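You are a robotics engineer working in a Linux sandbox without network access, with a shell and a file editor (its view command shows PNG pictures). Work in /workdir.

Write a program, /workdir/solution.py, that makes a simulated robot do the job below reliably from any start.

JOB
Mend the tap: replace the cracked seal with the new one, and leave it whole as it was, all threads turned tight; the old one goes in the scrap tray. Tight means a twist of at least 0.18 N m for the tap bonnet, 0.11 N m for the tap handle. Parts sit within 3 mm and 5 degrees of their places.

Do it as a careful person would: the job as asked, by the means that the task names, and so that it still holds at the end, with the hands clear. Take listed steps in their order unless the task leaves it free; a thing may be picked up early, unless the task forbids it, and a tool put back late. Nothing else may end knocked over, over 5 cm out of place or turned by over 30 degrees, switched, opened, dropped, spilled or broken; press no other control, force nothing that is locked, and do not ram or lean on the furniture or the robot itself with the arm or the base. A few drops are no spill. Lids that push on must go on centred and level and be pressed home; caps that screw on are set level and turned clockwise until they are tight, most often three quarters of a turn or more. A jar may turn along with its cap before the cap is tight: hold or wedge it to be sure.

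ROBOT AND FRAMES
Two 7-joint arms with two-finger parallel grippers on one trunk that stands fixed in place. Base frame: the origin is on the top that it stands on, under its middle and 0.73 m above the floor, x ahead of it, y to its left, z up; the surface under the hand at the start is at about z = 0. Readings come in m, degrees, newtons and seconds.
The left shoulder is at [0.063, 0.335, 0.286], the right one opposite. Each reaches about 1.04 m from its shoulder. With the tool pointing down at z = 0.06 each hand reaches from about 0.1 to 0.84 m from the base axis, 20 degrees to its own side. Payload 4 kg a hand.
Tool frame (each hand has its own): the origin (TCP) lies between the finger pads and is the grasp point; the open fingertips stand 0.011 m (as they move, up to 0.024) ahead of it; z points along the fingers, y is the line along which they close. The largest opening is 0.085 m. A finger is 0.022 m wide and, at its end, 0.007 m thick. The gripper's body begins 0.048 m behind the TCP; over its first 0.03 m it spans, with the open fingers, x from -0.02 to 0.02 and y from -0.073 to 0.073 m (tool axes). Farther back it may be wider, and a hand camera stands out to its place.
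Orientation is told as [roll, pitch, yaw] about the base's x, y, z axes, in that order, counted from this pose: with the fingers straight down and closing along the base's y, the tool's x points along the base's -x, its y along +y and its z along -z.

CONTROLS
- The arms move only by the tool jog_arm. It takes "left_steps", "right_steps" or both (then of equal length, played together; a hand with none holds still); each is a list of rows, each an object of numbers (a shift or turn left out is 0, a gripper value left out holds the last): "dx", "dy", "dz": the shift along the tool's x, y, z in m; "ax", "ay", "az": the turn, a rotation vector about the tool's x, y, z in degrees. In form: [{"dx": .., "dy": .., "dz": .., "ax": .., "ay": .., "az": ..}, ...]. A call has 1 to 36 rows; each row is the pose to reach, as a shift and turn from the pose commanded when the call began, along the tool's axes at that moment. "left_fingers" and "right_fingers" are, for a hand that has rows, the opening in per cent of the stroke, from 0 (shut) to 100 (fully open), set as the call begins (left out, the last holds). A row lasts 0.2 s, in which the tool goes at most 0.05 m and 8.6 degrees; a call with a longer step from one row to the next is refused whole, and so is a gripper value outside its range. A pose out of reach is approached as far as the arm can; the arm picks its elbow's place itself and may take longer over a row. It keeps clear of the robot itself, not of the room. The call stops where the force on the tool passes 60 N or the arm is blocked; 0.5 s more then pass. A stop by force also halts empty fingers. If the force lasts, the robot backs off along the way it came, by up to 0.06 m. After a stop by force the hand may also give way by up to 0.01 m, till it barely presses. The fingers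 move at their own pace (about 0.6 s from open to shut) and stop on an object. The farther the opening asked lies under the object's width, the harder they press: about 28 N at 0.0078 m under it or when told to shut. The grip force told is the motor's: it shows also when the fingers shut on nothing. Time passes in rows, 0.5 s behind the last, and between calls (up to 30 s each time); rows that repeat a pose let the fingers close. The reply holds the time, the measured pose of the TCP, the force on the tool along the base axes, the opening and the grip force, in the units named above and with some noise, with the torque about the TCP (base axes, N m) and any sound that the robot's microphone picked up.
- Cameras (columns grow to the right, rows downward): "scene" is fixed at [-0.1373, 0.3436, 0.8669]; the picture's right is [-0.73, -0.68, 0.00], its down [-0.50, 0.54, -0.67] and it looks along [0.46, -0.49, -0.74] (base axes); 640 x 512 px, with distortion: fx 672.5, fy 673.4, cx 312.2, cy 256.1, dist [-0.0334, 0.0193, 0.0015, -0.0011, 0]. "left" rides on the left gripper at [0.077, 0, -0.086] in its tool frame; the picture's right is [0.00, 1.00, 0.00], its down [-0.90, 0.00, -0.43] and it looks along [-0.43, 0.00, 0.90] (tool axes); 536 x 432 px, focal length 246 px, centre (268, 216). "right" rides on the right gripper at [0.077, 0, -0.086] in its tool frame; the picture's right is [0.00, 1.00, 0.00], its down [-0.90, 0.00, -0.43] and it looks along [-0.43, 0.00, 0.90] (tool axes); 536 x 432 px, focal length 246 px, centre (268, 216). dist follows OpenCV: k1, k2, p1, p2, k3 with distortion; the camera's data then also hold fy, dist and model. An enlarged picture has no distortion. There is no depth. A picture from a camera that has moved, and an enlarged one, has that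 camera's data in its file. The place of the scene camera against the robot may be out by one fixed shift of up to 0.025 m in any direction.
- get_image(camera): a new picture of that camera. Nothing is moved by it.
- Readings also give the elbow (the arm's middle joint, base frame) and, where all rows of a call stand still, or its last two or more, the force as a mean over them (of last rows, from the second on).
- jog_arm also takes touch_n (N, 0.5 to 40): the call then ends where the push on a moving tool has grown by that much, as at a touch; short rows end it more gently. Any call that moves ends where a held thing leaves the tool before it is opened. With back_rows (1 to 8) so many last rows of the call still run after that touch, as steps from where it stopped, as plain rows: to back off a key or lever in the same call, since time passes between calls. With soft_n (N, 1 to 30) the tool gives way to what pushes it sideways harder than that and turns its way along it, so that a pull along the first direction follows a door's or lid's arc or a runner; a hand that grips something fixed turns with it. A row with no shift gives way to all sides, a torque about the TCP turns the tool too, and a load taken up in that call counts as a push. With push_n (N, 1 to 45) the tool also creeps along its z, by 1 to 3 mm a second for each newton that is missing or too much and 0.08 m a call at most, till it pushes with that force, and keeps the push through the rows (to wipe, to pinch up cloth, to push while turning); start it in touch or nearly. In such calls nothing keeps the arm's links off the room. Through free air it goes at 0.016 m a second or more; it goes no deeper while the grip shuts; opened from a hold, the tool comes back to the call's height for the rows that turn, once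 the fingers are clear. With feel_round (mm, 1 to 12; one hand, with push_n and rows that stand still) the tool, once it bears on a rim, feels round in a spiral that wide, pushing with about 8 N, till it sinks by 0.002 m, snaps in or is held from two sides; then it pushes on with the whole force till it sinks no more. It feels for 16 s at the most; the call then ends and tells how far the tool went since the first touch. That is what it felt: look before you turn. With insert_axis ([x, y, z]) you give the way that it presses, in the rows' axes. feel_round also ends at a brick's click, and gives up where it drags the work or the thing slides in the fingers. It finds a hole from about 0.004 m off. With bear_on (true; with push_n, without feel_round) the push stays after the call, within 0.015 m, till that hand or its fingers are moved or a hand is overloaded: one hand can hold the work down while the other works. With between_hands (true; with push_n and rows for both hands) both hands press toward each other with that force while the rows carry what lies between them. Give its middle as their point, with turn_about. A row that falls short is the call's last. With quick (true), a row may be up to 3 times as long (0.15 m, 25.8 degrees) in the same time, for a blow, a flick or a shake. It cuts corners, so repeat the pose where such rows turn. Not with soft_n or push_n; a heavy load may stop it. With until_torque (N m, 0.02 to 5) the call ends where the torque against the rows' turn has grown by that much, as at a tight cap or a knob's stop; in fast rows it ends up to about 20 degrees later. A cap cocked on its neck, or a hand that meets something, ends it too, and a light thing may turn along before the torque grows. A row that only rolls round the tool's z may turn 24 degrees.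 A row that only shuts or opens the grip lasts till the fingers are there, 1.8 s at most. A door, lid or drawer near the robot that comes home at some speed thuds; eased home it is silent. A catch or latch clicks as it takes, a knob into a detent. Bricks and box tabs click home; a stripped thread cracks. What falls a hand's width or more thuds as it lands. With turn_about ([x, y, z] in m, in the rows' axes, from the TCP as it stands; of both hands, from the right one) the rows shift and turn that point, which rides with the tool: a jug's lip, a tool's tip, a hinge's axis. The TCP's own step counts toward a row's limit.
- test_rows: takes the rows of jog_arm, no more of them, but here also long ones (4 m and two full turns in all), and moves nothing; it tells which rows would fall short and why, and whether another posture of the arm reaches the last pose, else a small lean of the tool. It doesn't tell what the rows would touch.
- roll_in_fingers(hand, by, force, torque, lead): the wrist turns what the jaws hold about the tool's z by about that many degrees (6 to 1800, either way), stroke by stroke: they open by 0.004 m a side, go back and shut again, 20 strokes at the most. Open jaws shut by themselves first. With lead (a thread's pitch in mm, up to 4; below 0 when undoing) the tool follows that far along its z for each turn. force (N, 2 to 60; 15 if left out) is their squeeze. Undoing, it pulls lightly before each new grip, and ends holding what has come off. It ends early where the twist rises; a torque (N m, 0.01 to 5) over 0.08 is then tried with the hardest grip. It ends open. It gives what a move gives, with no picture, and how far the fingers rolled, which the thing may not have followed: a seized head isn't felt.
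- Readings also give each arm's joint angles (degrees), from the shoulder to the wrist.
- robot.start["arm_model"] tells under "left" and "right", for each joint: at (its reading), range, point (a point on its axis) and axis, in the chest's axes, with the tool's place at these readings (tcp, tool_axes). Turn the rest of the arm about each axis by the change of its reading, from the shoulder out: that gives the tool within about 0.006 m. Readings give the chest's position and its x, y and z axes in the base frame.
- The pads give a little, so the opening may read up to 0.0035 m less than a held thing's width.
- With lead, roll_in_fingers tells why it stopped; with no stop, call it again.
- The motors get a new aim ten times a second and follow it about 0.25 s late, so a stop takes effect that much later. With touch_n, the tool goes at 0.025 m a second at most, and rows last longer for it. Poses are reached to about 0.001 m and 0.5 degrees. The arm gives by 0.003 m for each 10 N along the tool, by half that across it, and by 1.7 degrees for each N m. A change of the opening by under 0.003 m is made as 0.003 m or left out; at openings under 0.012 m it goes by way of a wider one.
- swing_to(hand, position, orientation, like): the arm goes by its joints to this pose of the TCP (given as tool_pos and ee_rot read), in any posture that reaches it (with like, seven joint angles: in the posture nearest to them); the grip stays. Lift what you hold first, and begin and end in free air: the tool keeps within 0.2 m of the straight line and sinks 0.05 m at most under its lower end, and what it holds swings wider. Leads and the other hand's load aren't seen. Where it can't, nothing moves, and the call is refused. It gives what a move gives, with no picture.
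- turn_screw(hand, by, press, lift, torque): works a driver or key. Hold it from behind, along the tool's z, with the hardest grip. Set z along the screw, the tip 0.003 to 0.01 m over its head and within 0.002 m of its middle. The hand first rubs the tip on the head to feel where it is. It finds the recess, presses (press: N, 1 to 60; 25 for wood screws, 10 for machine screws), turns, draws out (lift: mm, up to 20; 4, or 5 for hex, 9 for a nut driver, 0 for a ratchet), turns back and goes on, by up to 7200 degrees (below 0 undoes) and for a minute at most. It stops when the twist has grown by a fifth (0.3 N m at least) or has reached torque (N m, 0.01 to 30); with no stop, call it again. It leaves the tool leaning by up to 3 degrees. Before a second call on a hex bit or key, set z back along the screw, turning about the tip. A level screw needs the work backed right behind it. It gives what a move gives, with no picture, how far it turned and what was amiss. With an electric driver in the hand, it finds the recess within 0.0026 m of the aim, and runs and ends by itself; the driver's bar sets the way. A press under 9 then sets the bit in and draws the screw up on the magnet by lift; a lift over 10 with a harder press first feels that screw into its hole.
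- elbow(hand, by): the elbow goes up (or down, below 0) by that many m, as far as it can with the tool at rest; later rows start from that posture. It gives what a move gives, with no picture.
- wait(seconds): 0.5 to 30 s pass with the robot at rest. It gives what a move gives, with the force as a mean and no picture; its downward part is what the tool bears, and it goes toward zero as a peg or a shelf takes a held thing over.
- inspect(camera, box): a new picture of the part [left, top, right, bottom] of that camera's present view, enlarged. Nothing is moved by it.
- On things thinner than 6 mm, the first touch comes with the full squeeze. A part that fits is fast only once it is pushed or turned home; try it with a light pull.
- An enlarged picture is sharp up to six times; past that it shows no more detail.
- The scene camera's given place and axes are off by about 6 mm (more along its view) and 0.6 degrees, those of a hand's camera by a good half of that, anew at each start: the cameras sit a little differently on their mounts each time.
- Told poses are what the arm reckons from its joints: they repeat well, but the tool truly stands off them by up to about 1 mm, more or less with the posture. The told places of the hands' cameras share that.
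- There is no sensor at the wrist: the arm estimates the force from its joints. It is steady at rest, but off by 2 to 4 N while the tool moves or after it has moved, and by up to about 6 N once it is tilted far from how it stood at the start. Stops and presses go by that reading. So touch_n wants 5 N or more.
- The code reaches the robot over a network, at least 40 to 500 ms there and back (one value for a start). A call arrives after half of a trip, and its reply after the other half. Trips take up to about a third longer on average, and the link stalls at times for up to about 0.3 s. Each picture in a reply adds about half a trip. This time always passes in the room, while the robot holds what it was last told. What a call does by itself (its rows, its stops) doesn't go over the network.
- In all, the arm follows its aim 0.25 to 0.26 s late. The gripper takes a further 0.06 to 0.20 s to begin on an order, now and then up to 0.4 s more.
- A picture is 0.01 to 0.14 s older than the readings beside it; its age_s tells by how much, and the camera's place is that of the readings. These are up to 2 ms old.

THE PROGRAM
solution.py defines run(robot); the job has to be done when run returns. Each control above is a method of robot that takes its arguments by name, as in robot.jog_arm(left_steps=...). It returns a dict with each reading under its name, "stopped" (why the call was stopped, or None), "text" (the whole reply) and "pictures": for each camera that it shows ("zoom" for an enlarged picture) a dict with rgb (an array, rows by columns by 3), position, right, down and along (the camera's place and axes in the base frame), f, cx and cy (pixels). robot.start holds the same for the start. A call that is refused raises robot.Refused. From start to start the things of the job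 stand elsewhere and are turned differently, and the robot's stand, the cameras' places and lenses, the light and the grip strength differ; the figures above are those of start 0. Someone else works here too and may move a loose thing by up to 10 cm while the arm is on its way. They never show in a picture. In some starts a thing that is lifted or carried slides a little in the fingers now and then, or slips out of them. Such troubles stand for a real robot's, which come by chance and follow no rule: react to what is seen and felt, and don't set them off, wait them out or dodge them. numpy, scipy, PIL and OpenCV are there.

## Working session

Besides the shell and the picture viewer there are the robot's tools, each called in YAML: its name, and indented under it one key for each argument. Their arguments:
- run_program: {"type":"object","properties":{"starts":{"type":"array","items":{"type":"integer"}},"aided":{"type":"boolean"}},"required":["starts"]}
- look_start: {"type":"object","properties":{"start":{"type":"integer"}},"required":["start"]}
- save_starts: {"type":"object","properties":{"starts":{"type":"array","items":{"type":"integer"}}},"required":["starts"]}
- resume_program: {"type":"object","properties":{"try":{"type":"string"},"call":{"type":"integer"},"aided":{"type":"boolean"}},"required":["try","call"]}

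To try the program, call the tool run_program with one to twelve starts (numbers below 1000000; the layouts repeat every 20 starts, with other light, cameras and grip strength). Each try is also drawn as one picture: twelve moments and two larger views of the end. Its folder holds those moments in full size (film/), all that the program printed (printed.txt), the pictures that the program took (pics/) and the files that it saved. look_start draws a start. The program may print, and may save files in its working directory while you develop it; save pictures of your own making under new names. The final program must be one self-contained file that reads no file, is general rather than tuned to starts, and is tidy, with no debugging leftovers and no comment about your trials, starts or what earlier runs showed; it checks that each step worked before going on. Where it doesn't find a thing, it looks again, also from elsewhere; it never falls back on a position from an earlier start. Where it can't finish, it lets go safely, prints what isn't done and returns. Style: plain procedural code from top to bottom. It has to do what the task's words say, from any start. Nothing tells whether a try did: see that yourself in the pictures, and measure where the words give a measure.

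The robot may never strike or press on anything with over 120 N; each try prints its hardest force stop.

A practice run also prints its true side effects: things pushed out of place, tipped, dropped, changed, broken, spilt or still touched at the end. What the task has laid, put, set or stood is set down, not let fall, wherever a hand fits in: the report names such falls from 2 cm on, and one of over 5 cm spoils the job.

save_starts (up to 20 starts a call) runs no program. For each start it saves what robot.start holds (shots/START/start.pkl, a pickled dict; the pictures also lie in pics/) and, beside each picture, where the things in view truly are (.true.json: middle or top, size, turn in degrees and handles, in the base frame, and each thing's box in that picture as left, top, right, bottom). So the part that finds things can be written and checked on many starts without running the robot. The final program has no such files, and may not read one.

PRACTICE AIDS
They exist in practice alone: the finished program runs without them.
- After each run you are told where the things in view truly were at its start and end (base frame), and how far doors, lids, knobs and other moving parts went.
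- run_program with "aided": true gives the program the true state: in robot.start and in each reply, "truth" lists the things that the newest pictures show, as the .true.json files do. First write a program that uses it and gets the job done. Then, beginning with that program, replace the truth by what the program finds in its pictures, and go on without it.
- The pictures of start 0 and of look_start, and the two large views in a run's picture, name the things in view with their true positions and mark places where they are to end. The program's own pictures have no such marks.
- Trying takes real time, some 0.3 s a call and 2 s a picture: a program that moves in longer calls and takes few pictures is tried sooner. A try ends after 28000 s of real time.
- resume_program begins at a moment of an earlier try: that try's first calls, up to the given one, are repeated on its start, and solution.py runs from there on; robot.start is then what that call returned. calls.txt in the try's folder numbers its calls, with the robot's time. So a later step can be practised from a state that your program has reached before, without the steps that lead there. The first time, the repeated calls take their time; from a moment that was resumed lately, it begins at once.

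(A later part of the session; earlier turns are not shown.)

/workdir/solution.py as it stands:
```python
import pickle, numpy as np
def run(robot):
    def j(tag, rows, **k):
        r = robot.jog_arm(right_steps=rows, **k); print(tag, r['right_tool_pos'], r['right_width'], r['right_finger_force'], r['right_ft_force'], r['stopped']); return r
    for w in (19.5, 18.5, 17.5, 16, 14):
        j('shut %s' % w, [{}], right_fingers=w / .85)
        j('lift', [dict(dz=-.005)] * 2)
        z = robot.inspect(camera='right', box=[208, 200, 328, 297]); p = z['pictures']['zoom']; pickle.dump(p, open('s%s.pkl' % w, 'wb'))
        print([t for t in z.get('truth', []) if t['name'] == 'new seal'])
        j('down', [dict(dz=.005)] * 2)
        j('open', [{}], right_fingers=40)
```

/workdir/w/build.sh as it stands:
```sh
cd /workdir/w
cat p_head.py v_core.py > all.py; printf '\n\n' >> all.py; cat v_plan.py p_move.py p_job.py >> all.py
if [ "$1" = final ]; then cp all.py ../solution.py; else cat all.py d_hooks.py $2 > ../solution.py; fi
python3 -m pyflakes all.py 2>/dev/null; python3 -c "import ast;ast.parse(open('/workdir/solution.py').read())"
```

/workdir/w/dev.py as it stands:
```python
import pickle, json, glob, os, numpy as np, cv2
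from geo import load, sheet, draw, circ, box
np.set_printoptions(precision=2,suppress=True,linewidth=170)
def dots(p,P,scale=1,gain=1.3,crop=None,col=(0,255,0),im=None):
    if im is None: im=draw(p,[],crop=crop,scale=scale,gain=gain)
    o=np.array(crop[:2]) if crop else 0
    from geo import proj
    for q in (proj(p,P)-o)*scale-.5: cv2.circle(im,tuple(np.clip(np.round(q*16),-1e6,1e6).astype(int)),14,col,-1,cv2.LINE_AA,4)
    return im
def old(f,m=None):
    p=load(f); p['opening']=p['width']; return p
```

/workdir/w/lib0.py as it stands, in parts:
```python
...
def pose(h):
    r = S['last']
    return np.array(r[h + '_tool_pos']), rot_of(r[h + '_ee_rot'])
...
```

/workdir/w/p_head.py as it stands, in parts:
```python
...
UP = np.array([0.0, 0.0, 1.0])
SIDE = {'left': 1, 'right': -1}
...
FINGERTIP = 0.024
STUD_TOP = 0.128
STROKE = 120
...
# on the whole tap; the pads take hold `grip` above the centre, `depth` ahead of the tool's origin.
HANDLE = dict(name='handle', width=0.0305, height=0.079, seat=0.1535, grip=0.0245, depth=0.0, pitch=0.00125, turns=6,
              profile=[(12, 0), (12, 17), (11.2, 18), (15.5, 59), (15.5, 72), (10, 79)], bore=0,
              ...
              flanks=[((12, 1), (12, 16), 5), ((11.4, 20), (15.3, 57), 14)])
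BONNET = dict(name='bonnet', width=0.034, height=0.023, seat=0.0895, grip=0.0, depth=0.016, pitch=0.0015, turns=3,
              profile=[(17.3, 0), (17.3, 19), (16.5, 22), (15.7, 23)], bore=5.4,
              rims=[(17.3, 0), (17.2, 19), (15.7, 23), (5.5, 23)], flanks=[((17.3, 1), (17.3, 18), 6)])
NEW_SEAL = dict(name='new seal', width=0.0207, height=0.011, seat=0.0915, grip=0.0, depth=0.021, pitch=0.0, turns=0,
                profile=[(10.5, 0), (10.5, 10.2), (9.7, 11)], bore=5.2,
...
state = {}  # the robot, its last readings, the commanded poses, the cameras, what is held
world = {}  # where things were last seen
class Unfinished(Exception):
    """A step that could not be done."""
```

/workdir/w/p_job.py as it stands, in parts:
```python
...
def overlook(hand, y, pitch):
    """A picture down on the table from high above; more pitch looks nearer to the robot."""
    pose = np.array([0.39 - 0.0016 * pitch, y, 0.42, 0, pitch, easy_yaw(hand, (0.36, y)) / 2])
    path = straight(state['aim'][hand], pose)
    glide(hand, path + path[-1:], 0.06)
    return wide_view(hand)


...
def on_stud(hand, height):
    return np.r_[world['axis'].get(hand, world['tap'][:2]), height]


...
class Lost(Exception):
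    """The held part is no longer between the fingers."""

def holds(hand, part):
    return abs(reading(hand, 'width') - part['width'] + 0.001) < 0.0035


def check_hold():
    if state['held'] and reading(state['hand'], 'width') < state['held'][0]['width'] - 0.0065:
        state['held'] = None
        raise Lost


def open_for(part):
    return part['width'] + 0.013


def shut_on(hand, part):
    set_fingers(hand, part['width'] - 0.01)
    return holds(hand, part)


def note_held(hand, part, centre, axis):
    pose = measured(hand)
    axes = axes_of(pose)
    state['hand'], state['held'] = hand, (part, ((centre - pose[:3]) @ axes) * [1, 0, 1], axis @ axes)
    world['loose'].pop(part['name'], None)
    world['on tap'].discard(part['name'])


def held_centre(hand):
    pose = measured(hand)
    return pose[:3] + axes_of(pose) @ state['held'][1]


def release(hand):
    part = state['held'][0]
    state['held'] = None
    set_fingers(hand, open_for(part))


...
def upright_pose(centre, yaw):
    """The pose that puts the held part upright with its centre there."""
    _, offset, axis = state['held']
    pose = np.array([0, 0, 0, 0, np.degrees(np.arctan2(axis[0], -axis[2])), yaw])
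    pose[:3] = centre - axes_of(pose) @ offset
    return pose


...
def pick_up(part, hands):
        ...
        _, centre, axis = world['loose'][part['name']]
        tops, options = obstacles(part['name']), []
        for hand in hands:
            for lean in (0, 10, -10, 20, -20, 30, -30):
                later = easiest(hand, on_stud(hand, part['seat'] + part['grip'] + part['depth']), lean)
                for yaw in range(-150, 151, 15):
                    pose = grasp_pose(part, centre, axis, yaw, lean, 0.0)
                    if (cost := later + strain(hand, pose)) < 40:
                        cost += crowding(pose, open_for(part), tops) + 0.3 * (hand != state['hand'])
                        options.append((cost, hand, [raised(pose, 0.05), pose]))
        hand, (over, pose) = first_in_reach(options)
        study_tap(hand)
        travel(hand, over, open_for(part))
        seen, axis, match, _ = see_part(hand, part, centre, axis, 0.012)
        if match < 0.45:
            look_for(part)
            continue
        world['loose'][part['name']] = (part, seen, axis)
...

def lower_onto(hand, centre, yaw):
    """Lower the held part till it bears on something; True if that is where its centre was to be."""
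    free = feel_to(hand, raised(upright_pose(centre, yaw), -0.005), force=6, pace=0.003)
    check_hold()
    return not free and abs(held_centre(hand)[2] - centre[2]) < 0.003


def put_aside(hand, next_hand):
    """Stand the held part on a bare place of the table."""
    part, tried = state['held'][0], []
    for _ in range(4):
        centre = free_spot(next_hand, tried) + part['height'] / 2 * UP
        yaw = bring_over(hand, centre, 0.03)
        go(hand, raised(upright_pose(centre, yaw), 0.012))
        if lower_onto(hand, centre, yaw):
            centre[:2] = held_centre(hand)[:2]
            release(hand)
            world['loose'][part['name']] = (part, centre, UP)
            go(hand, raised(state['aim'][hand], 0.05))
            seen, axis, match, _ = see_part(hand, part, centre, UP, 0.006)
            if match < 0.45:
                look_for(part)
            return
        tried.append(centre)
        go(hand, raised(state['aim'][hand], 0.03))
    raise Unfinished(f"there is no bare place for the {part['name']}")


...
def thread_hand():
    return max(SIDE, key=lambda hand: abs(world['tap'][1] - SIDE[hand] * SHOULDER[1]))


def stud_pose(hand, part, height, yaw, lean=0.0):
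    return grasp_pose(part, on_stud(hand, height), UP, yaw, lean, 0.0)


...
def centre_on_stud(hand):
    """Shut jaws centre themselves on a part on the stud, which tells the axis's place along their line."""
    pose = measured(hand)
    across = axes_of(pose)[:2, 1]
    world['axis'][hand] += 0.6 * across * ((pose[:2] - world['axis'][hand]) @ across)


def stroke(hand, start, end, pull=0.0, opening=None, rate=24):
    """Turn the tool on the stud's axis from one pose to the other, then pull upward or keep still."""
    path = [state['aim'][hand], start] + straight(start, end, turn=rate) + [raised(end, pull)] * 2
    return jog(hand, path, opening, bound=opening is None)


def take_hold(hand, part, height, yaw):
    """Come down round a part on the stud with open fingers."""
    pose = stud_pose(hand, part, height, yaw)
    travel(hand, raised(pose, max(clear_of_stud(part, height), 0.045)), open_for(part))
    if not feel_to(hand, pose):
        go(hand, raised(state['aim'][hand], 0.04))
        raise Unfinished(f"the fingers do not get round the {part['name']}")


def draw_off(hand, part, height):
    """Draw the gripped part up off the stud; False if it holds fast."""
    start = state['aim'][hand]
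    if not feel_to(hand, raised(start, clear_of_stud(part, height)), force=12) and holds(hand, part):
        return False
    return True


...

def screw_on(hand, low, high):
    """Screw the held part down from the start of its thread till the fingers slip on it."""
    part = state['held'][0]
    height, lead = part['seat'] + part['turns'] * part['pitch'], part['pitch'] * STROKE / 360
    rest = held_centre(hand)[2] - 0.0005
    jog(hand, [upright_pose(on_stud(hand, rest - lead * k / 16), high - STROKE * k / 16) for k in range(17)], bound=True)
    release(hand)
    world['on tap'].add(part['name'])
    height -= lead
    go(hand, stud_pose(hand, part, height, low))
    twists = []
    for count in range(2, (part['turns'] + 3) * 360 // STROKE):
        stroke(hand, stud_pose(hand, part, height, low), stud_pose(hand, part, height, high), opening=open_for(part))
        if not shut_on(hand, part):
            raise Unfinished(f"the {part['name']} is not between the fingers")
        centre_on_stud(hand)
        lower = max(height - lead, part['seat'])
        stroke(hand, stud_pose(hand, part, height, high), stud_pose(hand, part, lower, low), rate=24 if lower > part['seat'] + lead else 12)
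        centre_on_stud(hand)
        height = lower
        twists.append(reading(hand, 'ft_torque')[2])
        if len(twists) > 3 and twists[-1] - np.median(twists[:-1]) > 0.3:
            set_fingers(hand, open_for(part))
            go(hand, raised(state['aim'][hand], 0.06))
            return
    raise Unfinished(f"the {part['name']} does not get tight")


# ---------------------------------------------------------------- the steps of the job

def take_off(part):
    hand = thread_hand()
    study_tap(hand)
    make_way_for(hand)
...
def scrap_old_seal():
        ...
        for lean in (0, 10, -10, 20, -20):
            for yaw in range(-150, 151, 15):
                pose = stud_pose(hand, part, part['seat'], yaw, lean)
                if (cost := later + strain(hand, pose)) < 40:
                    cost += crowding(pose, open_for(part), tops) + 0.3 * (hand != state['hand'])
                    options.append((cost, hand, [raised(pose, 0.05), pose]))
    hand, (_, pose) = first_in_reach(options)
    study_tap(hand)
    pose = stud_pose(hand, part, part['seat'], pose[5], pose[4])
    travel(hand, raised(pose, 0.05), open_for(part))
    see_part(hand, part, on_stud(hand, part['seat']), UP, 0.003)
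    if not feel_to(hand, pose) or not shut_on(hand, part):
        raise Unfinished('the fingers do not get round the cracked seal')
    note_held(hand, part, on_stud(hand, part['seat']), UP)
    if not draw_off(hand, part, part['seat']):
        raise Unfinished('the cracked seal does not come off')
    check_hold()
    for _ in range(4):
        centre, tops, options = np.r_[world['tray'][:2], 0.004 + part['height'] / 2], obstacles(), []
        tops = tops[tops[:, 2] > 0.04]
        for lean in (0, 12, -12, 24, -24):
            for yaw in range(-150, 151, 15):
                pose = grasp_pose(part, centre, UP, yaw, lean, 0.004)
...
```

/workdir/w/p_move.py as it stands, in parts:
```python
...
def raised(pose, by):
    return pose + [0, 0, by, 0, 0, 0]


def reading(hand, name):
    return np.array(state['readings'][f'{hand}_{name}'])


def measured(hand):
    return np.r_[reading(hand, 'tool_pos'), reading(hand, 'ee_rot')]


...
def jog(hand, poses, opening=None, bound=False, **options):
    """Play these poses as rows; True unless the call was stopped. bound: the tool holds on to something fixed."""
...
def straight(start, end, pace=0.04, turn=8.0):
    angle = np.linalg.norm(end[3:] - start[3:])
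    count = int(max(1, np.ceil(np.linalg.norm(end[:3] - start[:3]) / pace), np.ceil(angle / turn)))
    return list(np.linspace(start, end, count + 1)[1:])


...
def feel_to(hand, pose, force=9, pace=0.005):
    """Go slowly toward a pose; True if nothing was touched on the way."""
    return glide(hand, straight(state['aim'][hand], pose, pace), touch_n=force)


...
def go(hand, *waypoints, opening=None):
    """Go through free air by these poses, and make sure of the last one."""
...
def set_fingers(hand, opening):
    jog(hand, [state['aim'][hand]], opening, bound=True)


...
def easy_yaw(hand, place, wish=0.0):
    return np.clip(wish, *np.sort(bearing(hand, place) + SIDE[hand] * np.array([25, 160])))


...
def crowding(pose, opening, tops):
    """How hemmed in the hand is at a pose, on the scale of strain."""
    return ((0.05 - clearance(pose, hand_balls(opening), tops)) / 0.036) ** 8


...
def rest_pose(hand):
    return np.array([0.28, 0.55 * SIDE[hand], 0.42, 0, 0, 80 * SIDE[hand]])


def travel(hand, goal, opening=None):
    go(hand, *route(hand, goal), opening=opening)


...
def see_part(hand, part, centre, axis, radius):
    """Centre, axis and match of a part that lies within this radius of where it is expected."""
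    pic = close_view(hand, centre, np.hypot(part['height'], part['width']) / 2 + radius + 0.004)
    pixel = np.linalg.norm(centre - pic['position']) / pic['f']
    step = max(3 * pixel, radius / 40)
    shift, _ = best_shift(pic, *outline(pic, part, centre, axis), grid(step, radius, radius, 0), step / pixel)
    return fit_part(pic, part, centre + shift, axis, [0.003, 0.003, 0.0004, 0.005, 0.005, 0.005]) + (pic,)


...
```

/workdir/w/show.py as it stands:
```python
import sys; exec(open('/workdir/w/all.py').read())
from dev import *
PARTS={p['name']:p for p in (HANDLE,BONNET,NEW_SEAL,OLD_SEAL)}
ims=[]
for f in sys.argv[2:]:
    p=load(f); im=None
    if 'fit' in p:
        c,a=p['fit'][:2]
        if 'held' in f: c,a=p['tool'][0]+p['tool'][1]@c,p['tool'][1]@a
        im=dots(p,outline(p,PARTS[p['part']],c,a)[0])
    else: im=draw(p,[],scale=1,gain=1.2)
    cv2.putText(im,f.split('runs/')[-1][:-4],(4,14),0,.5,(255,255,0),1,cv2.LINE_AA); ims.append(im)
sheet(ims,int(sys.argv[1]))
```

```bash
cd /workdir/w && python3 - <<'E'
import re
def sub(f, a, b):
    s=open(f).read(); assert s.count(a)==1,(f,a,s.count(a)); open(f,'w').write(s.replace(a,b))
sub('p_head.py',"STUD_TOP = 0.128","STUD_TOP = 0.127")
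sub('p_head.py',"name='handle', width=0.0305,","name='handle', width=0.0305, shut=0.0185,")
sub('p_head.py',"name='bonnet', width=0.034,","name='bonnet', width=0.034, shut=0.022,")
sub('p_head.py',"name='new seal', width=0.0207,","name='new seal', width=0.0207, shut=0.017,")
sub('p_move.py',"np.array([25, 160])","np.array([50, 250])")
sub('p_move.py',"0, 0, 80 * SIDE[hand]])","0, 0, 100 * SIDE[hand]])")
sub('p_move.py',"[0.003, 0.003, 0.0004, 0.005, 0.005, 0.005]","[0.003, 0.003, 0.0001, 0.005, 0.005, 0.005]")
sub('p_job.py',"easy_yaw(hand, (0.36, y)) / 2","easy_yaw(hand, (0.36, y)) / 3")
s=open('p_job.py').read()
a=s.index("def holds(hand, part)"); b=s.index("def open_for")
s=s[:a]+'''def holds(hand, part):
    return reading(hand, 'finger_force') > 1.5 and abs(reading(hand, 'width') - part['width'] + 0.001) < 0.0035


def check_hold():
    if state['held'] and reading(state['hand'], 'finger_force') < 1.5:
        part, state['held'] = state['held'][0], None
        raise Lost(part)


'''+s[b:]
s=s.replace("set_fingers(hand, part['width'] - 0.01)","set_fingers(hand, part['shut'])")
a=s.index("def stroke(hand"); b=s.index("def take_hold")
s=s[:a]+'''def stroke(hand, start, end, pull=0.0, opening=None, rate=24, **options):
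    """Turn the tool on the stud's axis from one pose to the other, then pull upward or keep still."""
    path = [state['aim'][hand], start] + straight(start, end, turn=rate) + [raised(end, pull)] * 2 * (pull > 0)
    return jog(hand, path, opening, bound=True, **options)


'''+s[b:]
a=s.index("def lower_onto"); b=s.index("def put_aside")
s=s[:a]+'''def lower_onto(hand, centre, yaw, force=6):
    """Lower the held part till it bears on something; True if that is where its centre was to be."""
    soft = not state['held'][0]['turns']
    free = feel_to(hand, raised(upright_pose(centre, yaw), -0.001 if soft else -0.005), force, pace=0.003)
    check_hold()
    return (soft or not free) and abs(held_centre(hand)[2] - centre[2]) < 0.003


'''+s[b:]
sub_a='''        if lower_onto(hand, centre, yaw):
            return
        go(hand, raised(upright_pose(centre, yaw), lift))'''
sub_b='''        if lower_onto(hand, centre, yaw):
            return
        if held_centre(hand)[2] - part['height'] / 2 < STUD_TOP - 0.004 and lower_onto(hand, centre, yaw, 12):
            return
        go(hand, raised(upright_pose(centre, yaw), lift))'''
assert sub_a in s; s=s.replace(sub_a,sub_b)
a=s.index("def screw_on"); b=s.index("# ---------------------------------------------------------------- the steps")
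s=s[:a]+'''def screw_on(hand, low, high):
    """Screw the held part down from the start of its thread till it is tight."""
    part = state['held'][0]
    height, lead = part['seat'] + part['turns'] * part['pitch'], part['pitch'] * STROKE / 360
    rest = held_centre(hand)[2] - 0.0005
    jog(hand, [upright_pose(on_stud(hand, rest - lead * k / 16), high - STROKE * k / 16) for k in range(17)], bound=True)
    release(hand)
    world['on tap'].add(part['name'])
    height -= lead
    go(hand, stud_pose(hand, part, height, low))
    stops = 0
    for _ in range((part['turns'] + 3) * 360 // STROKE):
        stroke(hand, stud_pose(hand, part, height, measured(hand)[5]), stud_pose(hand, part, height, high), opening=open_for(part))
        if not shut_on(hand, part):
            raise Unfinished(f"the {part['name']} is not between the fingers")
        centre_on_stud(hand)
        lower = max(height - lead, part['seat'])
        start, end = stud_pose(hand, part, height, high), stud_pose(hand, part, lower, low)
        if stroke(hand, start, end, rate=6 if stops else 20, until_torque=0.33):
            centre_on_stud(hand)
            height, stops = lower, 0
        elif stops and measured(hand)[5] > low + 30:
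            start = state['aim'][hand]
            stroke(hand, start, start - [0, 0, 0, 0, 0, 30], rate=5)
            set_fingers(hand, open_for(part))
            go(hand, raised(state['aim'][hand], 0.06))
            return
        else:
            stops += 1
    raise Unfinished(f"the {part['name']} does not get tight")


'''+s[b:]
a=s.index("    pose = stud_pose(hand, part, part['seat'], pose[5], pose[4])\n"); b=s.index("    if not draw_off(hand, part, part['seat'])")
s=s[:a]+'''    travel(hand, raised(stud_pose(hand, part, part['seat'], pose[5], pose[4]), 0.05), open_for(part))
    centre, _, match, _ = see_part(hand, part, on_stud(hand, part['seat']), UP, 0.005)
    if match > 0.5 and hand != thread_hand():
        world['axis'][hand] = centre[:2]
    if not feel_to(hand, stud_pose(hand, part, part['seat'], pose[5], pose[4])) or not shut_on(hand, part):
        raise Unfinished('the fingers do not get round the cracked seal')
    centre_on_stud(hand)
    note_held(hand, part, on_stud(hand, part['seat']), UP)
'''+s[b:]
s=s.replace("cost += crowding(pose, open_for(part), tops) + 0.3 * (hand != state['hand'])\n                        options","cost += crowding(pose, open_for(part), tops) + 2 * (hand != thread_hand())\n                        options")
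open('p_job.py','w').write(s)
E
sh build.sh
```

```text
(no output)
```

run_program:
  starts: [21,22,23,24,25,26,27,28]
  aided: true

```text
start 21: the program ran to its end; ended at 607 s after 300 calls; force stops 0; side effects: none; picture: runs/019_start21/film.png
truly, at the start (base frame, m): new seal middle [0.312, 0.233, 0.006], turned -60.0 degrees; tap bonnet middle [0.27, 0.13, 0.089], turned -90.0 degrees; tap handle middle [0.27, 0.13, 0.154], turned -90.0 degrees; drip scrap top [0.258, -0.204, 0.004], turned -56.0 degrees; leaflet middle [0.533, -0.205, 0.133], turned -101.0 degrees
truly, at the end (base frame, m): tap bonnet middle [0.27, 0.13, 0.089], turned -106.0 degrees; tap handle middle [0.27, 0.13, 0.154], turned -81.0 degrees; cracked seal middle [0.264, -0.206, 0.01], turned -105.0 degrees; drip scrap top [0.258, -0.204, 0.004], turned -56.0 degrees
411 stopped in row 5 (right hand): the torque grew by the amount asked; the commanded pose is now the measured one []
415 stopped in row 4 (right hand): the torque grew by the amount asked; the commanded pose is now the measured one []
590 stopped in row 3 (right hand): the torque grew by the amount asked; the commanded pose is now the measured one []
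594 stopped in row 5 (right hand): the torque grew by the amount asked; the commanded pose is now the measured one []
The tap is mended.

start 22: the program ran to its end; ended at 576 s after 287 calls; force stops 0; side effects: none; picture: runs/019_start22/film.png
truly, at the start (base frame, m): new seal middle [0.249, 0.154, 0.006], turned -32.0 degrees; tap bonnet middle [0.12, -0.02, 0.089], turned -90.0 degrees; tap handle middle [0.12, -0.02, 0.154], turned -90.0 degrees; drip scrap top [0.18, -0.334, 0.004], turned -97.0 degrees; leaflet middle [0.383, -0.314, 0.133], turned -81.0 degrees; handle rest middle [0.182, -0.191, 0.017], turned -110.0 degrees
truly, at the end (base frame, m): tap bonnet middle [0.12, -0.02, 0.089], turned -109.0 degrees; tap handle middle [0.12, -0.02, 0.154], turned -90.0 degrees; cracked seal middle [0.177, -0.334, 0.01], turned -15.0 degrees; drip scrap top [0.18, -0.334, 0.004], turned -97.0 degrees; leaflet middle [0.383, -0.314, 0.133], turned -81.0 degrees; tap spares carton middle [0.41, 0.4, 0.028], turned -98.0 degrees
405 stopped in row 5 (left hand): the torque grew by the amount asked; the commanded pose is now the measured one []
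410 stopped in row 4 (left hand): the torque grew by the amount asked; the commanded pose is now the measured one []
559 stopped in row 8 (left hand): the torque grew by the amount asked; the commanded pose is now the measured one []
565 stopped in row 4 (left hand): the torque grew by the amount asked; the commanded pose is now the measured one []
The tap is mended.

start 23: the program ran to its end; ended at 518 s after 287 calls; force stops 0; side effects: none; picture: runs/019_start23/film.png
truly, at the start (base frame, m): new seal middle [0.355, 0.266, 0.006], turned 22.0 degrees; tap bonnet middle [0.32, 0.13, 0.089], turned -90.0 degrees; tap handle middle [0.32, 0.13, 0.154], turned -90.0 degrees; drip scrap top [0.354, -0.184, 0.004], turned -91.0 degrees; leaflet middle [0.536, -0.224, 0.133], turned -95.0 degrees; handle rest middle [0.329, -0.018, 0.017], turned -101.0 degrees
truly, at the end (base frame, m): tap bonnet middle [0.32, 0.13, 0.089], turned -124.0 degrees; tap handle middle [0.32, 0.13, 0.154], turned -84.0 degrees; cracked seal middle [0.355, -0.181, 0.01], turned -120.0 degrees; drip scrap top [0.354, -0.184, 0.004], turned -91.0 degrees
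358 stopped in row 4 (right hand): the torque grew by the amount asked; the commanded pose is now the measured one []
362 stopped in row 7 (right hand): the torque grew by the amount asked; the commanded pose is now the measured one []
502 stopped in row 8 (right hand): the torque grew by the amount asked; the commanded pose is now the measured one []
508 stopped in row 4 (right hand): the torque grew by the amount asked; the commanded pose is now the measured one []
The tap is mended.

start 24: the program ran to its end; ended at 710 s after 303 calls; force stops 0; side effects: none; picture: runs/019_start24/film.png
truly, at the start (base frame, m): new seal middle [0.178, 0.309, 0.006], turned 58.0 degrees; tap bonnet middle [0.27, 0.08, 0.089], turned -90.0 degrees; tap handle middle [0.27, 0.08, 0.154], turned -90.0 degrees; drip scrap top [0.234, -0.219, 0.004], turned -86.0 degrees; leaflet middle [0.503, -0.262, 0.133], turned -99.0 degrees; handle rest middle [0.248, -0.087, 0.017], turned -94.0 degrees; scrap tray middle [0.234, -0.219, 0.013], turned -86.0 degrees; tap spares carton middle [0.56, 0.5, 0.028], turned -98.0 degrees
truly, at the end (base frame, m): tap bonnet middle [0.27, 0.08, 0.089], turned 4.0 degrees; tap handle middle [0.27, 0.08, 0.154], turned -74.0 degrees; cracked seal middle [0.233, -0.22, 0.01], turned -90.0 degrees; drip scrap top [0.234, -0.219, 0.004], turned -86.0 degrees
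490 stopped in row 4 (right hand): the torque grew by the amount asked; the commanded pose is now the measured one []
498 stopped in row 13 (right hand): the torque grew by the amount asked; the commanded pose is now the measured one []
691 stopped in row 4 (right hand): the torque grew by the amount asked; the commanded pose is now the measured one []
696 stopped in row 6 (right hand): the torque grew by the amount asked; the commanded pose is now the measured one []
The tap is mended.

start 25: the program ran to its end; ended at 574 s after 300 calls; force stops 0; side effects: none; picture: runs/019_start25/film.png
truly, at the start (base frame, m): new seal middle [0.314, 0.225, 0.006], turned 98.0 degrees; tap bonnet middle [0.27, 0.03, 0.089], turned -90.0 degrees; tap handle middle [0.27, 0.03, 0.154], turned -90.0 degrees; drip scrap top [0.27, -0.26, 0.004], turned -102.0 degrees; leaflet middle [0.504, -0.353, 0.133], turned -94.0 degrees; scrap tray middle [0.27, -0.26, 0.013], turned -102.0 degrees; handle rest middle [0.177, -0.115, 0.017], turned -101.0 degrees
truly, at the end (base frame, m): tap bonnet middle [0.27, 0.03, 0.089], turned 6.0 degrees; tap handle middle [0.27, 0.03, 0.154], turned -79.0 degrees; cracked seal middle [0.279, -0.262, 0.01], turned -90.0 degrees; drip scrap top [0.27, -0.26, 0.004], turned -102.0 degrees; leaflet middle [0.504, -0.353, 0.133], turned -94.0 degrees
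403 stopped in row 4 (right hand): the torque grew by the amount asked; the commanded pose is now the measured one []
408 stopped in row 7 (right hand): the torque grew by the amount asked; the commanded pose is now the measured one []
557 stopped in row 8 (right hand): the torque grew by the amount asked; the commanded pose is now the measured one []
563 stopped in row 4 (right hand): the torque grew by the amount asked; the commanded pose is now the measured one []
The tap is mended.

start 26: the program ran to its end; ended at 579 s after 310 calls; force stops 0; side effects: none; picture: runs/019_start26/film.png
truly, at the start (base frame, m): new seal middle [0.256, 0.282, 0.006], turned 162.0 degrees; tap bonnet middle [0.32, 0.08, 0.089], turned -90.0 degrees; tap handle middle [0.32, 0.08, 0.154], turned -90.0 degrees; drip scrap top [0.28, -0.257, 0.004], turned -82.0 degrees; leaflet middle [0.588, -0.209, 0.133], turned -91.0 degrees; handle rest middle [0.21, -0.053, 0.017], turned -53.0 degrees; scrap tray middle [0.28, -0.257, 0.013], turned -82.0 degrees
truly, at the end (base frame, m): tap bonnet middle [0.32, 0.08, 0.089], turned -4.0 degrees; tap handle middle [0.32, 0.08, 0.154], turned -84.0 degrees; cracked seal middle [0.284, -0.261, 0.01], turned -105.0 degrees; drip scrap top [0.28, -0.258, 0.004], turned -82.0 degrees
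413 stopped in row 5 (right hand): the torque grew by the amount asked; the commanded pose is now the measured one []
417 stopped in row 4 (right hand): the torque grew by the amount asked; the commanded pose is now the measured one []
562 stopped in row 8 (right hand): the torque grew by the amount asked; the commanded pose is now the measured one []
568 stopped in row 4 (right hand): the torque grew by the amount asked; the commanded pose is now the measured one []
The tap is mended.

start 27: the program ran to its end; ended at 592 s after 299 calls; force stops 0; side effects: none; picture: runs/019_start27/film.png
truly, at the start (base frame, m): new seal middle [0.19, 0.024, 0.006], turned 89.0 degrees; tap bonnet middle [0.22, 0.13, 0.089], turned -90.0 degrees; tap handle middle [0.22, 0.13, 0.154], turned -90.0 degrees; drip scrap top [0.242, -0.185, 0.004], turned -63.0 degrees; leaflet middle [0.5, -0.232, 0.133], turned -93.0 degrees; handle rest middle [0.3, -0.019, 0.017], turned -110.0 degrees; tap spares carton middle [0.51, 0.55, 0.028], turned -98.0 degrees
truly, at the end (base frame, m): tap bonnet middle [0.22, 0.13, 0.089], turned -105.0 degrees; tap handle middle [0.22, 0.13, 0.154], turned -84.0 degrees; cracked seal middle [0.24, -0.183, 0.01], turned -91.0 degrees; drip scrap top [0.242, -0.185, 0.004], turned -63.0 degrees
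412 stopped in row 6 (right hand): the torque grew by the amount asked; the commanded pose is now the measured one []
418 stopped in row 8 (right hand): the torque grew by the amount asked; the commanded pose is now the measured one []
574 stopped in row 8 (right hand): the torque grew by the amount asked; the commanded pose is now the measured one []
579 stopped in row 5 (right hand): the torque grew by the amount asked; the commanded pose is now the measured one []
The tap is mended.

start 28: the program ran to its end; ended at 175 s after 76 calls; force stops 0; side effects: none; picture: runs/019_start28/film.png
truly, at the start (base frame, m): new seal middle [0.065, 0.219, 0.006], turned -16.0 degrees; tap bonnet middle [0.17, 0.03, 0.089], turned -90.0 degrees; tap handle middle [0.17, 0.03, 0.154], turned -90.0 degrees; drip scrap top [0.077, -0.181, 0.004], turned -119.0 degrees; leaflet middle [0.419, -0.318, 0.133], turned -99.0 degrees; handle rest middle [0.227, -0.122, 0.017], turned -75.0 degrees
truly, at the end (base frame, m): new seal middle [0.065, 0.219, 0.006], turned -16.0 degrees; tap bonnet middle [0.17, 0.03, 0.089], turned -90.0 degrees; tap handle middle [0.161, 0.233, 0.015], turned -161.0 degrees; drip scrap top [0.077, -0.181, 0.004], turned -119.0 degrees; handle rest middle [0.227, -0.122, 0.017], turned -75.0 degrees; scrap tray middle [0.077, -0.181, 0.013], turned -119.0 degrees; tap spares carton middle [0.46, 0.45, 0.028], turned -98.0 degrees
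174 stopped in row 7 (right hand): the held thing left the tool; the commanded pose is now the measured one ['heard: thud']
Stopped: Lost({'name': 'handle', 'width': 0.0305, 'shut': 0.0185, 'height': 0.079, 'seat': 0.1535, 'grip': 0.0245, 'depth': 0.0, 'pitch': 0.00125, 'turns': 6, 'profile': [(12, 0), (12, 17), (11.2, 18), (15.5, 59), (15.5, 72), (10, 79)], 'bore': 0, 'rims': [(12, 0), (12, 17), (15.7, 59), (15.8, 66), (15.5, 72), (10, 79)], 'flanks': [((12, 1), (12, 16), 5), ((11.4, 20), (15.3, 57), 14)]}). Not done: take off the handle, take off the bonnet, scrap the cracked seal, fit the new seal, screw on the bonnet, screw on the handle
```

```bash
cd /workdir && tail -14 runs/019_start28/log.txt | cut -c1-260; for s in 21 22 23 24 25 26 27; do echo == $s; awk '/unscrew|put_aside|screw_on|pick_up \[|axis/{if(n)printf "(%d) ",n; n=0; printf "%s ",$3} /jog . set_finge/{n++} END{print ""}' runs/019_start$s/log.txt; grep -E " (see|held|cal|tap) " runs/019_start$s/log.txt | sed -E 's/[0-9]{3}_[a-z_]+$//; s/^ *[0-9.]+ #[0-9]+ //' | cut -c1-150 > /tmp/v$s.txt; done; cat /tmp/v21.txt /tmp/v24.txt
```

```text
 150.5 #65   jog r stroke 9 [169.8, 29.6, 184.9] [-0.1, -0.1, 20.0] F [-2.4, -0.4, -6.9] Tz 0.01 w 30.4 29.7 el 0.64  
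 153.7 #66   jog r stroke 7 [169.9, 29.4, 184.4] [-0.2, 0.0, -100.3] F [2.3, 0.1, 0.7] Tz 0.07 w 43.2 0.1 el 0.68  
 157.1 #67   jog r set_finge 1 [169.9, 30.4, 184.7] [-0.2, 0.0, -100.0] F [1.4, 0.9, 1.2] Tz 0.09 w 30.4 29.6 el 0.68  
 158.6 #68   jog r stroke 9 [169.5, 29.6, 185.1] [-0.1, -0.2, 19.9] F [-1.0, 2.3, -7.8] Tz -0.12 w 30.4 30.0 el 0.64  
 161.7 #69   jog r stroke 7 [169.8, 29.6, 185.2] [0.1, -0.1, -100.1] F [-0.8, 1.2, 0.3] Tz 0.05 w 43.2 0.0 el 0.69  
 165.1 #70   jog r set_finge 1 [169.9, 29.5, 184.6] [-0.1, -0.1, -100.2] F [-2.9, 1.7, 1.9] Tz 0.06 w 30.1 29.6 el 0.68  
 166.6 #71   jog r stroke 9 [170.5, 29.2, 188.1] [0.1, -0.1, 19.9] F [1.4, 1.8, -0.2] Tz 0.03 w 30.1 29.5 el 0.65  
 169.7 #72   jog r feel_to 3 [170.7, 29.3, 203.1] [0.1, 0.0, 19.8] F [-1.3, -0.8, -1.9] Tz 0.03 w 30.1 30.2 el 0.65  
 171.2 #72 put_aside ['right', 'right']
 171.2 #73 plan right [170.0, 184.0, 64.0] [0.0, -0.1, 0.0] cost 0.0
 171.2 #74   jog r travel 10 [171.0, 183.9, 199.3] [-0.1, -0.4, 0.0] F [0.7, 0.8, -0.1] Tz 0.04 w 18.4 0.1 el 0.59 stopped in row 7 (right hand): the held thing left the tool; the commanded pose is now the measured one ['heard: thud']
 174.1 #74 axis {'right': [169.9, 29.8]}
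 174.1 #75 wide 009_wide_left
 174.1 #76 wide 010_wide_right
== 21
unscrew (18) put_aside jog (1) jog unscrew (9) put_aside jog (1) jog (2) pick_up (2) pick_up (1) screw_on jog (1) jog (11) jog pick_up (1) screw_on jog (1) jog (20) jog axis 
== 22
unscrew (18) put_aside jog (1) jog unscrew (9) put_aside jog (1) jog (2) pick_up (2) pick_up (1) screw_on jog (1) jog (11) jog pick_up (1) screw_on jog (1) jog (19) jog axis 
== 23
unscrew (18) put_aside jog (1) jog unscrew (9) put_aside jog (1) jog (2) pick_up (2) pick_up (1) screw_on jog (1) jog (11) jog pick_up (1) screw_on jog (1) jog (19) jog axis 
== 24
unscrew (18) put_aside jog (1) jog unscrew (10) put_aside jog (1) jog (2) pick_up (2) pick_up (1) screw_on jog (1) jog (11) jog pick_up (1) screw_on jog (1) jog (20) jog axis 
== 25
unscrew (18) put_aside jog (1) jog unscrew (10) put_aside jog (1) jog (2) pick_up (2) pick_up (1) screw_on jog (1) jog (11) jog pick_up (1) screw_on jog (1) jog (19) jog axis 
== 26
unscrew (18) put_aside jog (1) jog unscrew (10) put_aside jog (1) jog (2) pick_up (2) pick_up (1) screw_on jog (1) jog (11) jog pick_up (1) screw_on jog (1) jog (19) jog axis 
== 27
unscrew (18) put_aside jog (1) jog unscrew (9) put_aside jog (1) jog (2) pick_up (2) pick_up (1) screw_on jog (1) jog (11) jog pick_up (1) screw_on jog (1) jog (19) jog axis 
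cal right True [2.0, 0.7, 4.3, 2.0, 0.4, 1.6] 
tap right [271.0, 129.4] -0.0 
held handle True [0.4, 0.2, 23.6] [-0.3, -0.0] was [0.6, 0.0, 24.3] err ([-0.5, -0.5, 0.3], 'tilt', 0) 
see handle match 0.91 moved [0.1, 0.1, -0.1] err ([0.2, -0.0, -0.6], 'tilt', 0) 
held bonnet True [-0.6, -0.1, 17.0] [-1.9, 0.3] was [0.2, -0.0, 16.8] err ([0.9, -0.2, -0.8], 'tilt', 1) 
see bonnet match 0.62 moved [-0.2, 0.1, -0.1] err ([0.5, -0.9, -0.6], 'tilt', 0) 
cal left True [3.4, -1.8, -1.1, 0.7, -4.6, 2.9] 
tap left [270.1, 129.8] 0.0 
see cracked seal match 0.81 moved [-0.1, 0.1, 0.0] err ([0.0, -0.2, -0.5], 'tilt', 0) 
see cracked seal match 0.93 moved [-0.6, -0.9, 0.0] err ([-0.8, 0.3, -0.5], 'tilt', 0) 
see new seal match 0.96 moved [-4.0, -3.0, 0.0] err ([0.1, -0.2, -0.5], 'tilt', 0) 
see new seal match 0.90 moved [0.1, 0.2, 0.1] err ([0.2, -0.0, -0.3], 'tilt', 0) 
held new seal False [-0.2, 0.3, 21.2] [0.2, -1.7] was [0.7, -0.0, 21.4] err ([1.1, 0.0, -0.4], 'tilt', 0) 
held new seal False [-0.4, 0.3, 21.2] [0.4, 0.6] was [-0.2, 0.3, 21.2] err ([1.1, -0.0, -0.2], 'tilt', 0) 
held new seal True [-0.3, 0.4, 21.1] [0.5, 0.7] was [-0.4, 0.3, 21.2] err ([1.1, 0.1, -0.2], 'tilt', 0) 
see new seal match 0.75 moved [-0.2, 0.0, 0.0] err ([1.0, -0.2, -0.5], 'tilt', 0) 
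see bonnet match 0.64 moved [-0.1, 1.1, -0.1] err ([0.6, 0.1, -0.6], 'tilt', 0) 
see bonnet match 0.69 moved [0.1, -0.5, -0.1] err ([0.7, -0.3, -0.7], 'tilt', 0) 
held bonnet False [-0.3, -0.1, 19.4] [-1.1, 0.1] was [0.1, -0.0, 15.8] err ([0.5, 0.5, -0.2], 'tilt', 0) 
held bonnet True [-0.1, -0.1, 19.2] [-1.1, -0.0] was [-0.3, -0.1, 19.4] err ([0.7, -0.0, -0.5], 'tilt', 1) 
see bonnet match 0.62 moved [0.4, -0.1, -0.1] err ([0.7, -0.4, 0.4], 'tilt', 0) 
see handle match 0.91 moved [0.0, 0.0, -0.0] err ([0.1, -0.1, -0.5], 'tilt', 0) 
see handle match 0.75 moved [-0.0, 0.2, 0.0] err ([0.0, 0.2, -0.5], 'tilt', 0) 
held handle True [0.5, 0.2, 25.1] [-0.2, 0.0] was [0.1, 0.0, 25.4] err ([-0.4, 0.0, 0.7], 'tilt', 0) 
see handle match 0.81 moved [-0.1, 0.3, -0.0] err ([0.1, 0.1, -0.5], 'tilt', 0) 
cal right True [-3.5, 0.8, 5.3, 2.7, -0.8, 2.8] 
tap right [271.2, 79.2] -0.2 
held handle True [-0.1, 0.5, 24.3] [-0.8, -0.0] was [-0.2, -0.0, 24.4] err ([0.7, 0.5, -1.6], 'tilt', 1) 
see handle match 0.91 moved [-0.4, -0.3, -0.2] err ([0.5, -0.5, -0.7], 'tilt', 0) 
held bonnet True [-0.5, 0.3, 17.1] [-0.7, -0.1] was [-0.2, -0.0, 16.4] err ([1.8, -0.8, -1.6], 'tilt', 0) 
see bonnet match 0.61 moved [-0.4, -0.0, -0.1] err ([0.9, -0.7, -0.6], 'tilt', 0) 
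cal left True [0.9, -0.7, -1.2, 0.4, 2.6, 5.0] 
tap left [270.7, 79.4] -0.2 
see cracked seal match 0.83 moved [-0.6, -0.2, 0.0] err ([0.2, -0.7, -0.5], 'tilt', 0) 
see cracked seal match 0.84 moved [1.0, -0.6, 0.0] err ([0.4, -0.7, -0.5], 'tilt', 0) 
see new seal match 0.91 moved [4.1, -5.4, 0.1] err ([0.8, -1.2, -0.4], 'tilt', 0) 
see new seal match 0.64 moved [-0.4, 0.1, 0.2] err ([0.4, -1.1, -0.1], 'tilt', 0) 
held new seal False [-0.8, 0.5, 20.6] [0.3, -2.4] was [-0.9, 0.0, 21.1] err ([0.6, -0.1, 0.8], 'tilt', 0) 
held new seal False [-1.9, 0.7, 21.9] [0.3, -1.6] was [-0.8, 0.5, 20.6] err ([1.8, 0.3, -0.9], 'tilt', 1) 
held new seal False [-1.1, 0.8, 20.5] [-0.3, -0.3] was [-1.9, 0.7, 21.9] err ([1.3, 0.7, -0.4], 'tilt', 1) 
see new seal match 0.81 moved [0.3, 0.1, 0.1] err ([1.0, 0.6, -0.4], 'tilt', 0) 
see bonnet match 0.85 moved [0.3, 0.8, -0.2] err ([1.6, 0.2, -0.7], 'tilt', 0) 
see bonnet match 0.79 moved [0.1, 0.4, 0.2] err ([1.7, 0.6, -0.5], 'tilt', 0) 
held bonnet False [0.8, 0.5, 15.3] [-0.6, -0.1] was [-0.1, -0.0, 16.0] err ([1.6, -0.0, 0.3], 'tilt', 0) 
held bonnet True [1.1, 0.6, 15.3] [-0.6, -0.0] was [0.8, 0.5, 15.3] err ([0.9, -0.1, 0.2], 'tilt', 1) 
see bonnet match 0.64 moved [0.5, -0.8, -0.1] err ([0.7, -0.6, 0.4], 'tilt', 0) 
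see handle match 0.84 moved [-0.5, 0.6, 0.1] err ([0.4, 0.5, -0.4], 'tilt', 0) 
see handle match 0.85 moved [-0.1, 0.2, 0.3] err ([0.3, 0.7, -0.1], 'tilt', 0) 
held handle True [0.1, 0.5, 24.6] [-0.1, 0.1] was [0.1, -0.0, 24.6] err ([0.5, -0.2, 0.7], 'tilt', 0) 
see handle match 0.84 moved [1.3, 0.4, 0.2] err ([1.2, 0.1, -0.3], 'tilt', 0) 
```

View /workdir/runs/019_start28/film.png

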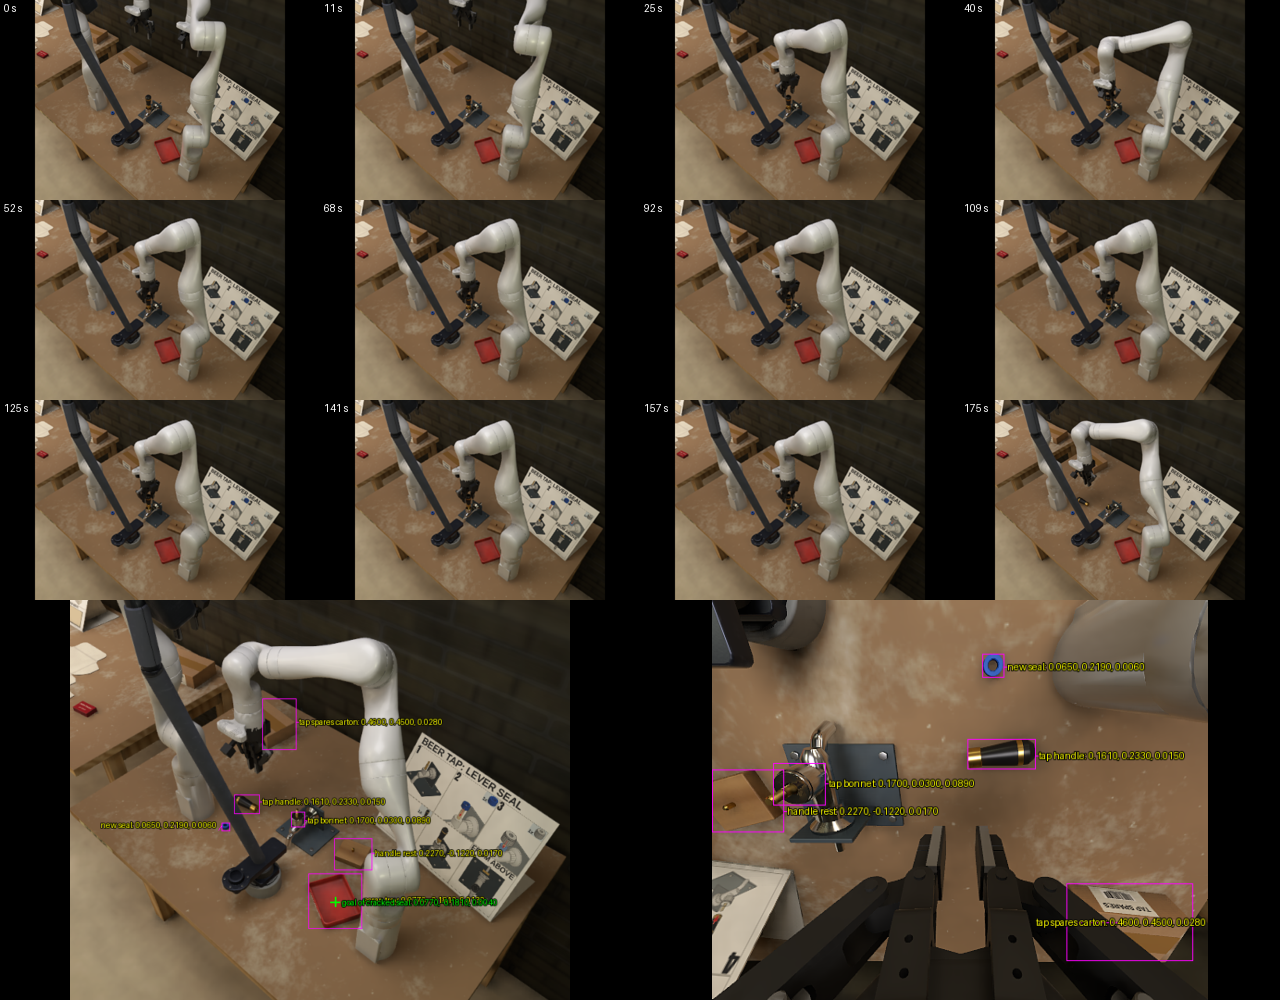

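```bash
cd /workdir/w && python3 show.py 3 ../runs/019_start24/*held_new_seal.pkl ../runs/019_start24/*see_new_seal.pkl && for s in 21 22 23 24 25 26 27; do awk '/put_on_stud/{p=1} /screw_on|see new/{p=0} p&&/feel_to/{print FILENAME,$7,$8,$9,$14,$15,$16,$20,$21,$24,$25,$26,$27}' ../runs/019_start$s/log.txt | cut -c9-; done
```

```text
019_start21/log.txt [270.0, 129.8, 112.3] [0.5, 0.4, 0.4] 20.7 14.5    
019_start21/log.txt [270.2, 129.6, 112.4] [-1.6, 0.2, -1.8] 33.6 38.9 stopped in row 21
019_start21/log.txt [270.3, 129.7, 186.4] [-0.7, -1.4, 0.6] 30.9 38.9 stopped in row 8
019_start22/log.txt [122.5, -19.9, 113.6] [-0.8, -2.1, -0.4] 20.3 15.5    
019_start22/log.txt [119.7, -20.5, 109.4] [0.4, -0.6, 0.0] 33.9 43.8 stopped in row 21
019_start22/log.txt [120.0, -20.2, 185.4] [0.8, -0.9, 1.1] 30.4 43.8 stopped in row 8
019_start23/log.txt [318.2, 128.8, 112.5] [-1.6, -1.7, 1.4] 20.8 9.9    
019_start23/log.txt [319.9, 129.4, 109.0] [-2.5, -0.8, 1.6] 33.6 23.3 stopped in row 21
019_start23/log.txt [319.7, 129.2, 185.6] [-3.1, -0.5, 0.4] 30.4 23.5 stopped in row 8
019_start24/log.txt [269.6, 79.3, 112.7] [0.9, 1.3, 2.0] 20.8 11.4    
019_start24/log.txt [271.8, 79.6, 109.4] [-0.5, -0.5, -0.1] 33.6 30.2 stopped in row 21
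019_start24/log.txt [270.6, 80.1, 186.3] [-0.4, -1.5, -0.1] 30.4 30.0 stopped in row 8
019_start25/log.txt [269.7, 29.8, 112.4] [-0.6, 0.9, 0.8] 20.8 12.9    
019_start25/log.txt [270.1, 29.7, 109.1] [-0.9, -0.5, 0.1] 34.0 28.7 stopped in row 21
019_start25/log.txt [270.4, 29.9, 186.0] [-1.8, 1.1, 1.2] 30.4 28.4 stopped in row 8
019_start26/log.txt [316.0, 79.2, 144.3] [6.1, -0.1, -0.6] 20.0 15.6 stopped in row 11
019_start26/log.txt [317.0, 79.8, 141.3] [2.5, 0.8, 1.3] 20.5 20.5 stopped in row 5
019_start26/log.txt [323.4, 79.0, 111.7] [1.7, 0.2, 2.6] 20.5 20.1    
019_start26/log.txt [319.8, 79.7, 109.6] [3.9, 1.5, 0.3] 34.0 42.0 stopped in row 21
019_start26/log.txt [319.3, 79.4, 185.6] [3.5, -2.6, 0.6] 30.5 41.9 stopped in row 8
019_start27/log.txt [220.0, 130.6, 113.3] [-1.1, 1.1, 1.0] 20.7 12.3    
019_start27/log.txt [220.3, 130.2, 109.1] [-1.5, -0.1, -1.4] 34.0 26.4 stopped in row 21
019_start27/log.txt [220.5, 130.1, 185.5] [0.3, -0.4, 0.1] 30.0 27.4 stopped in row 7
```

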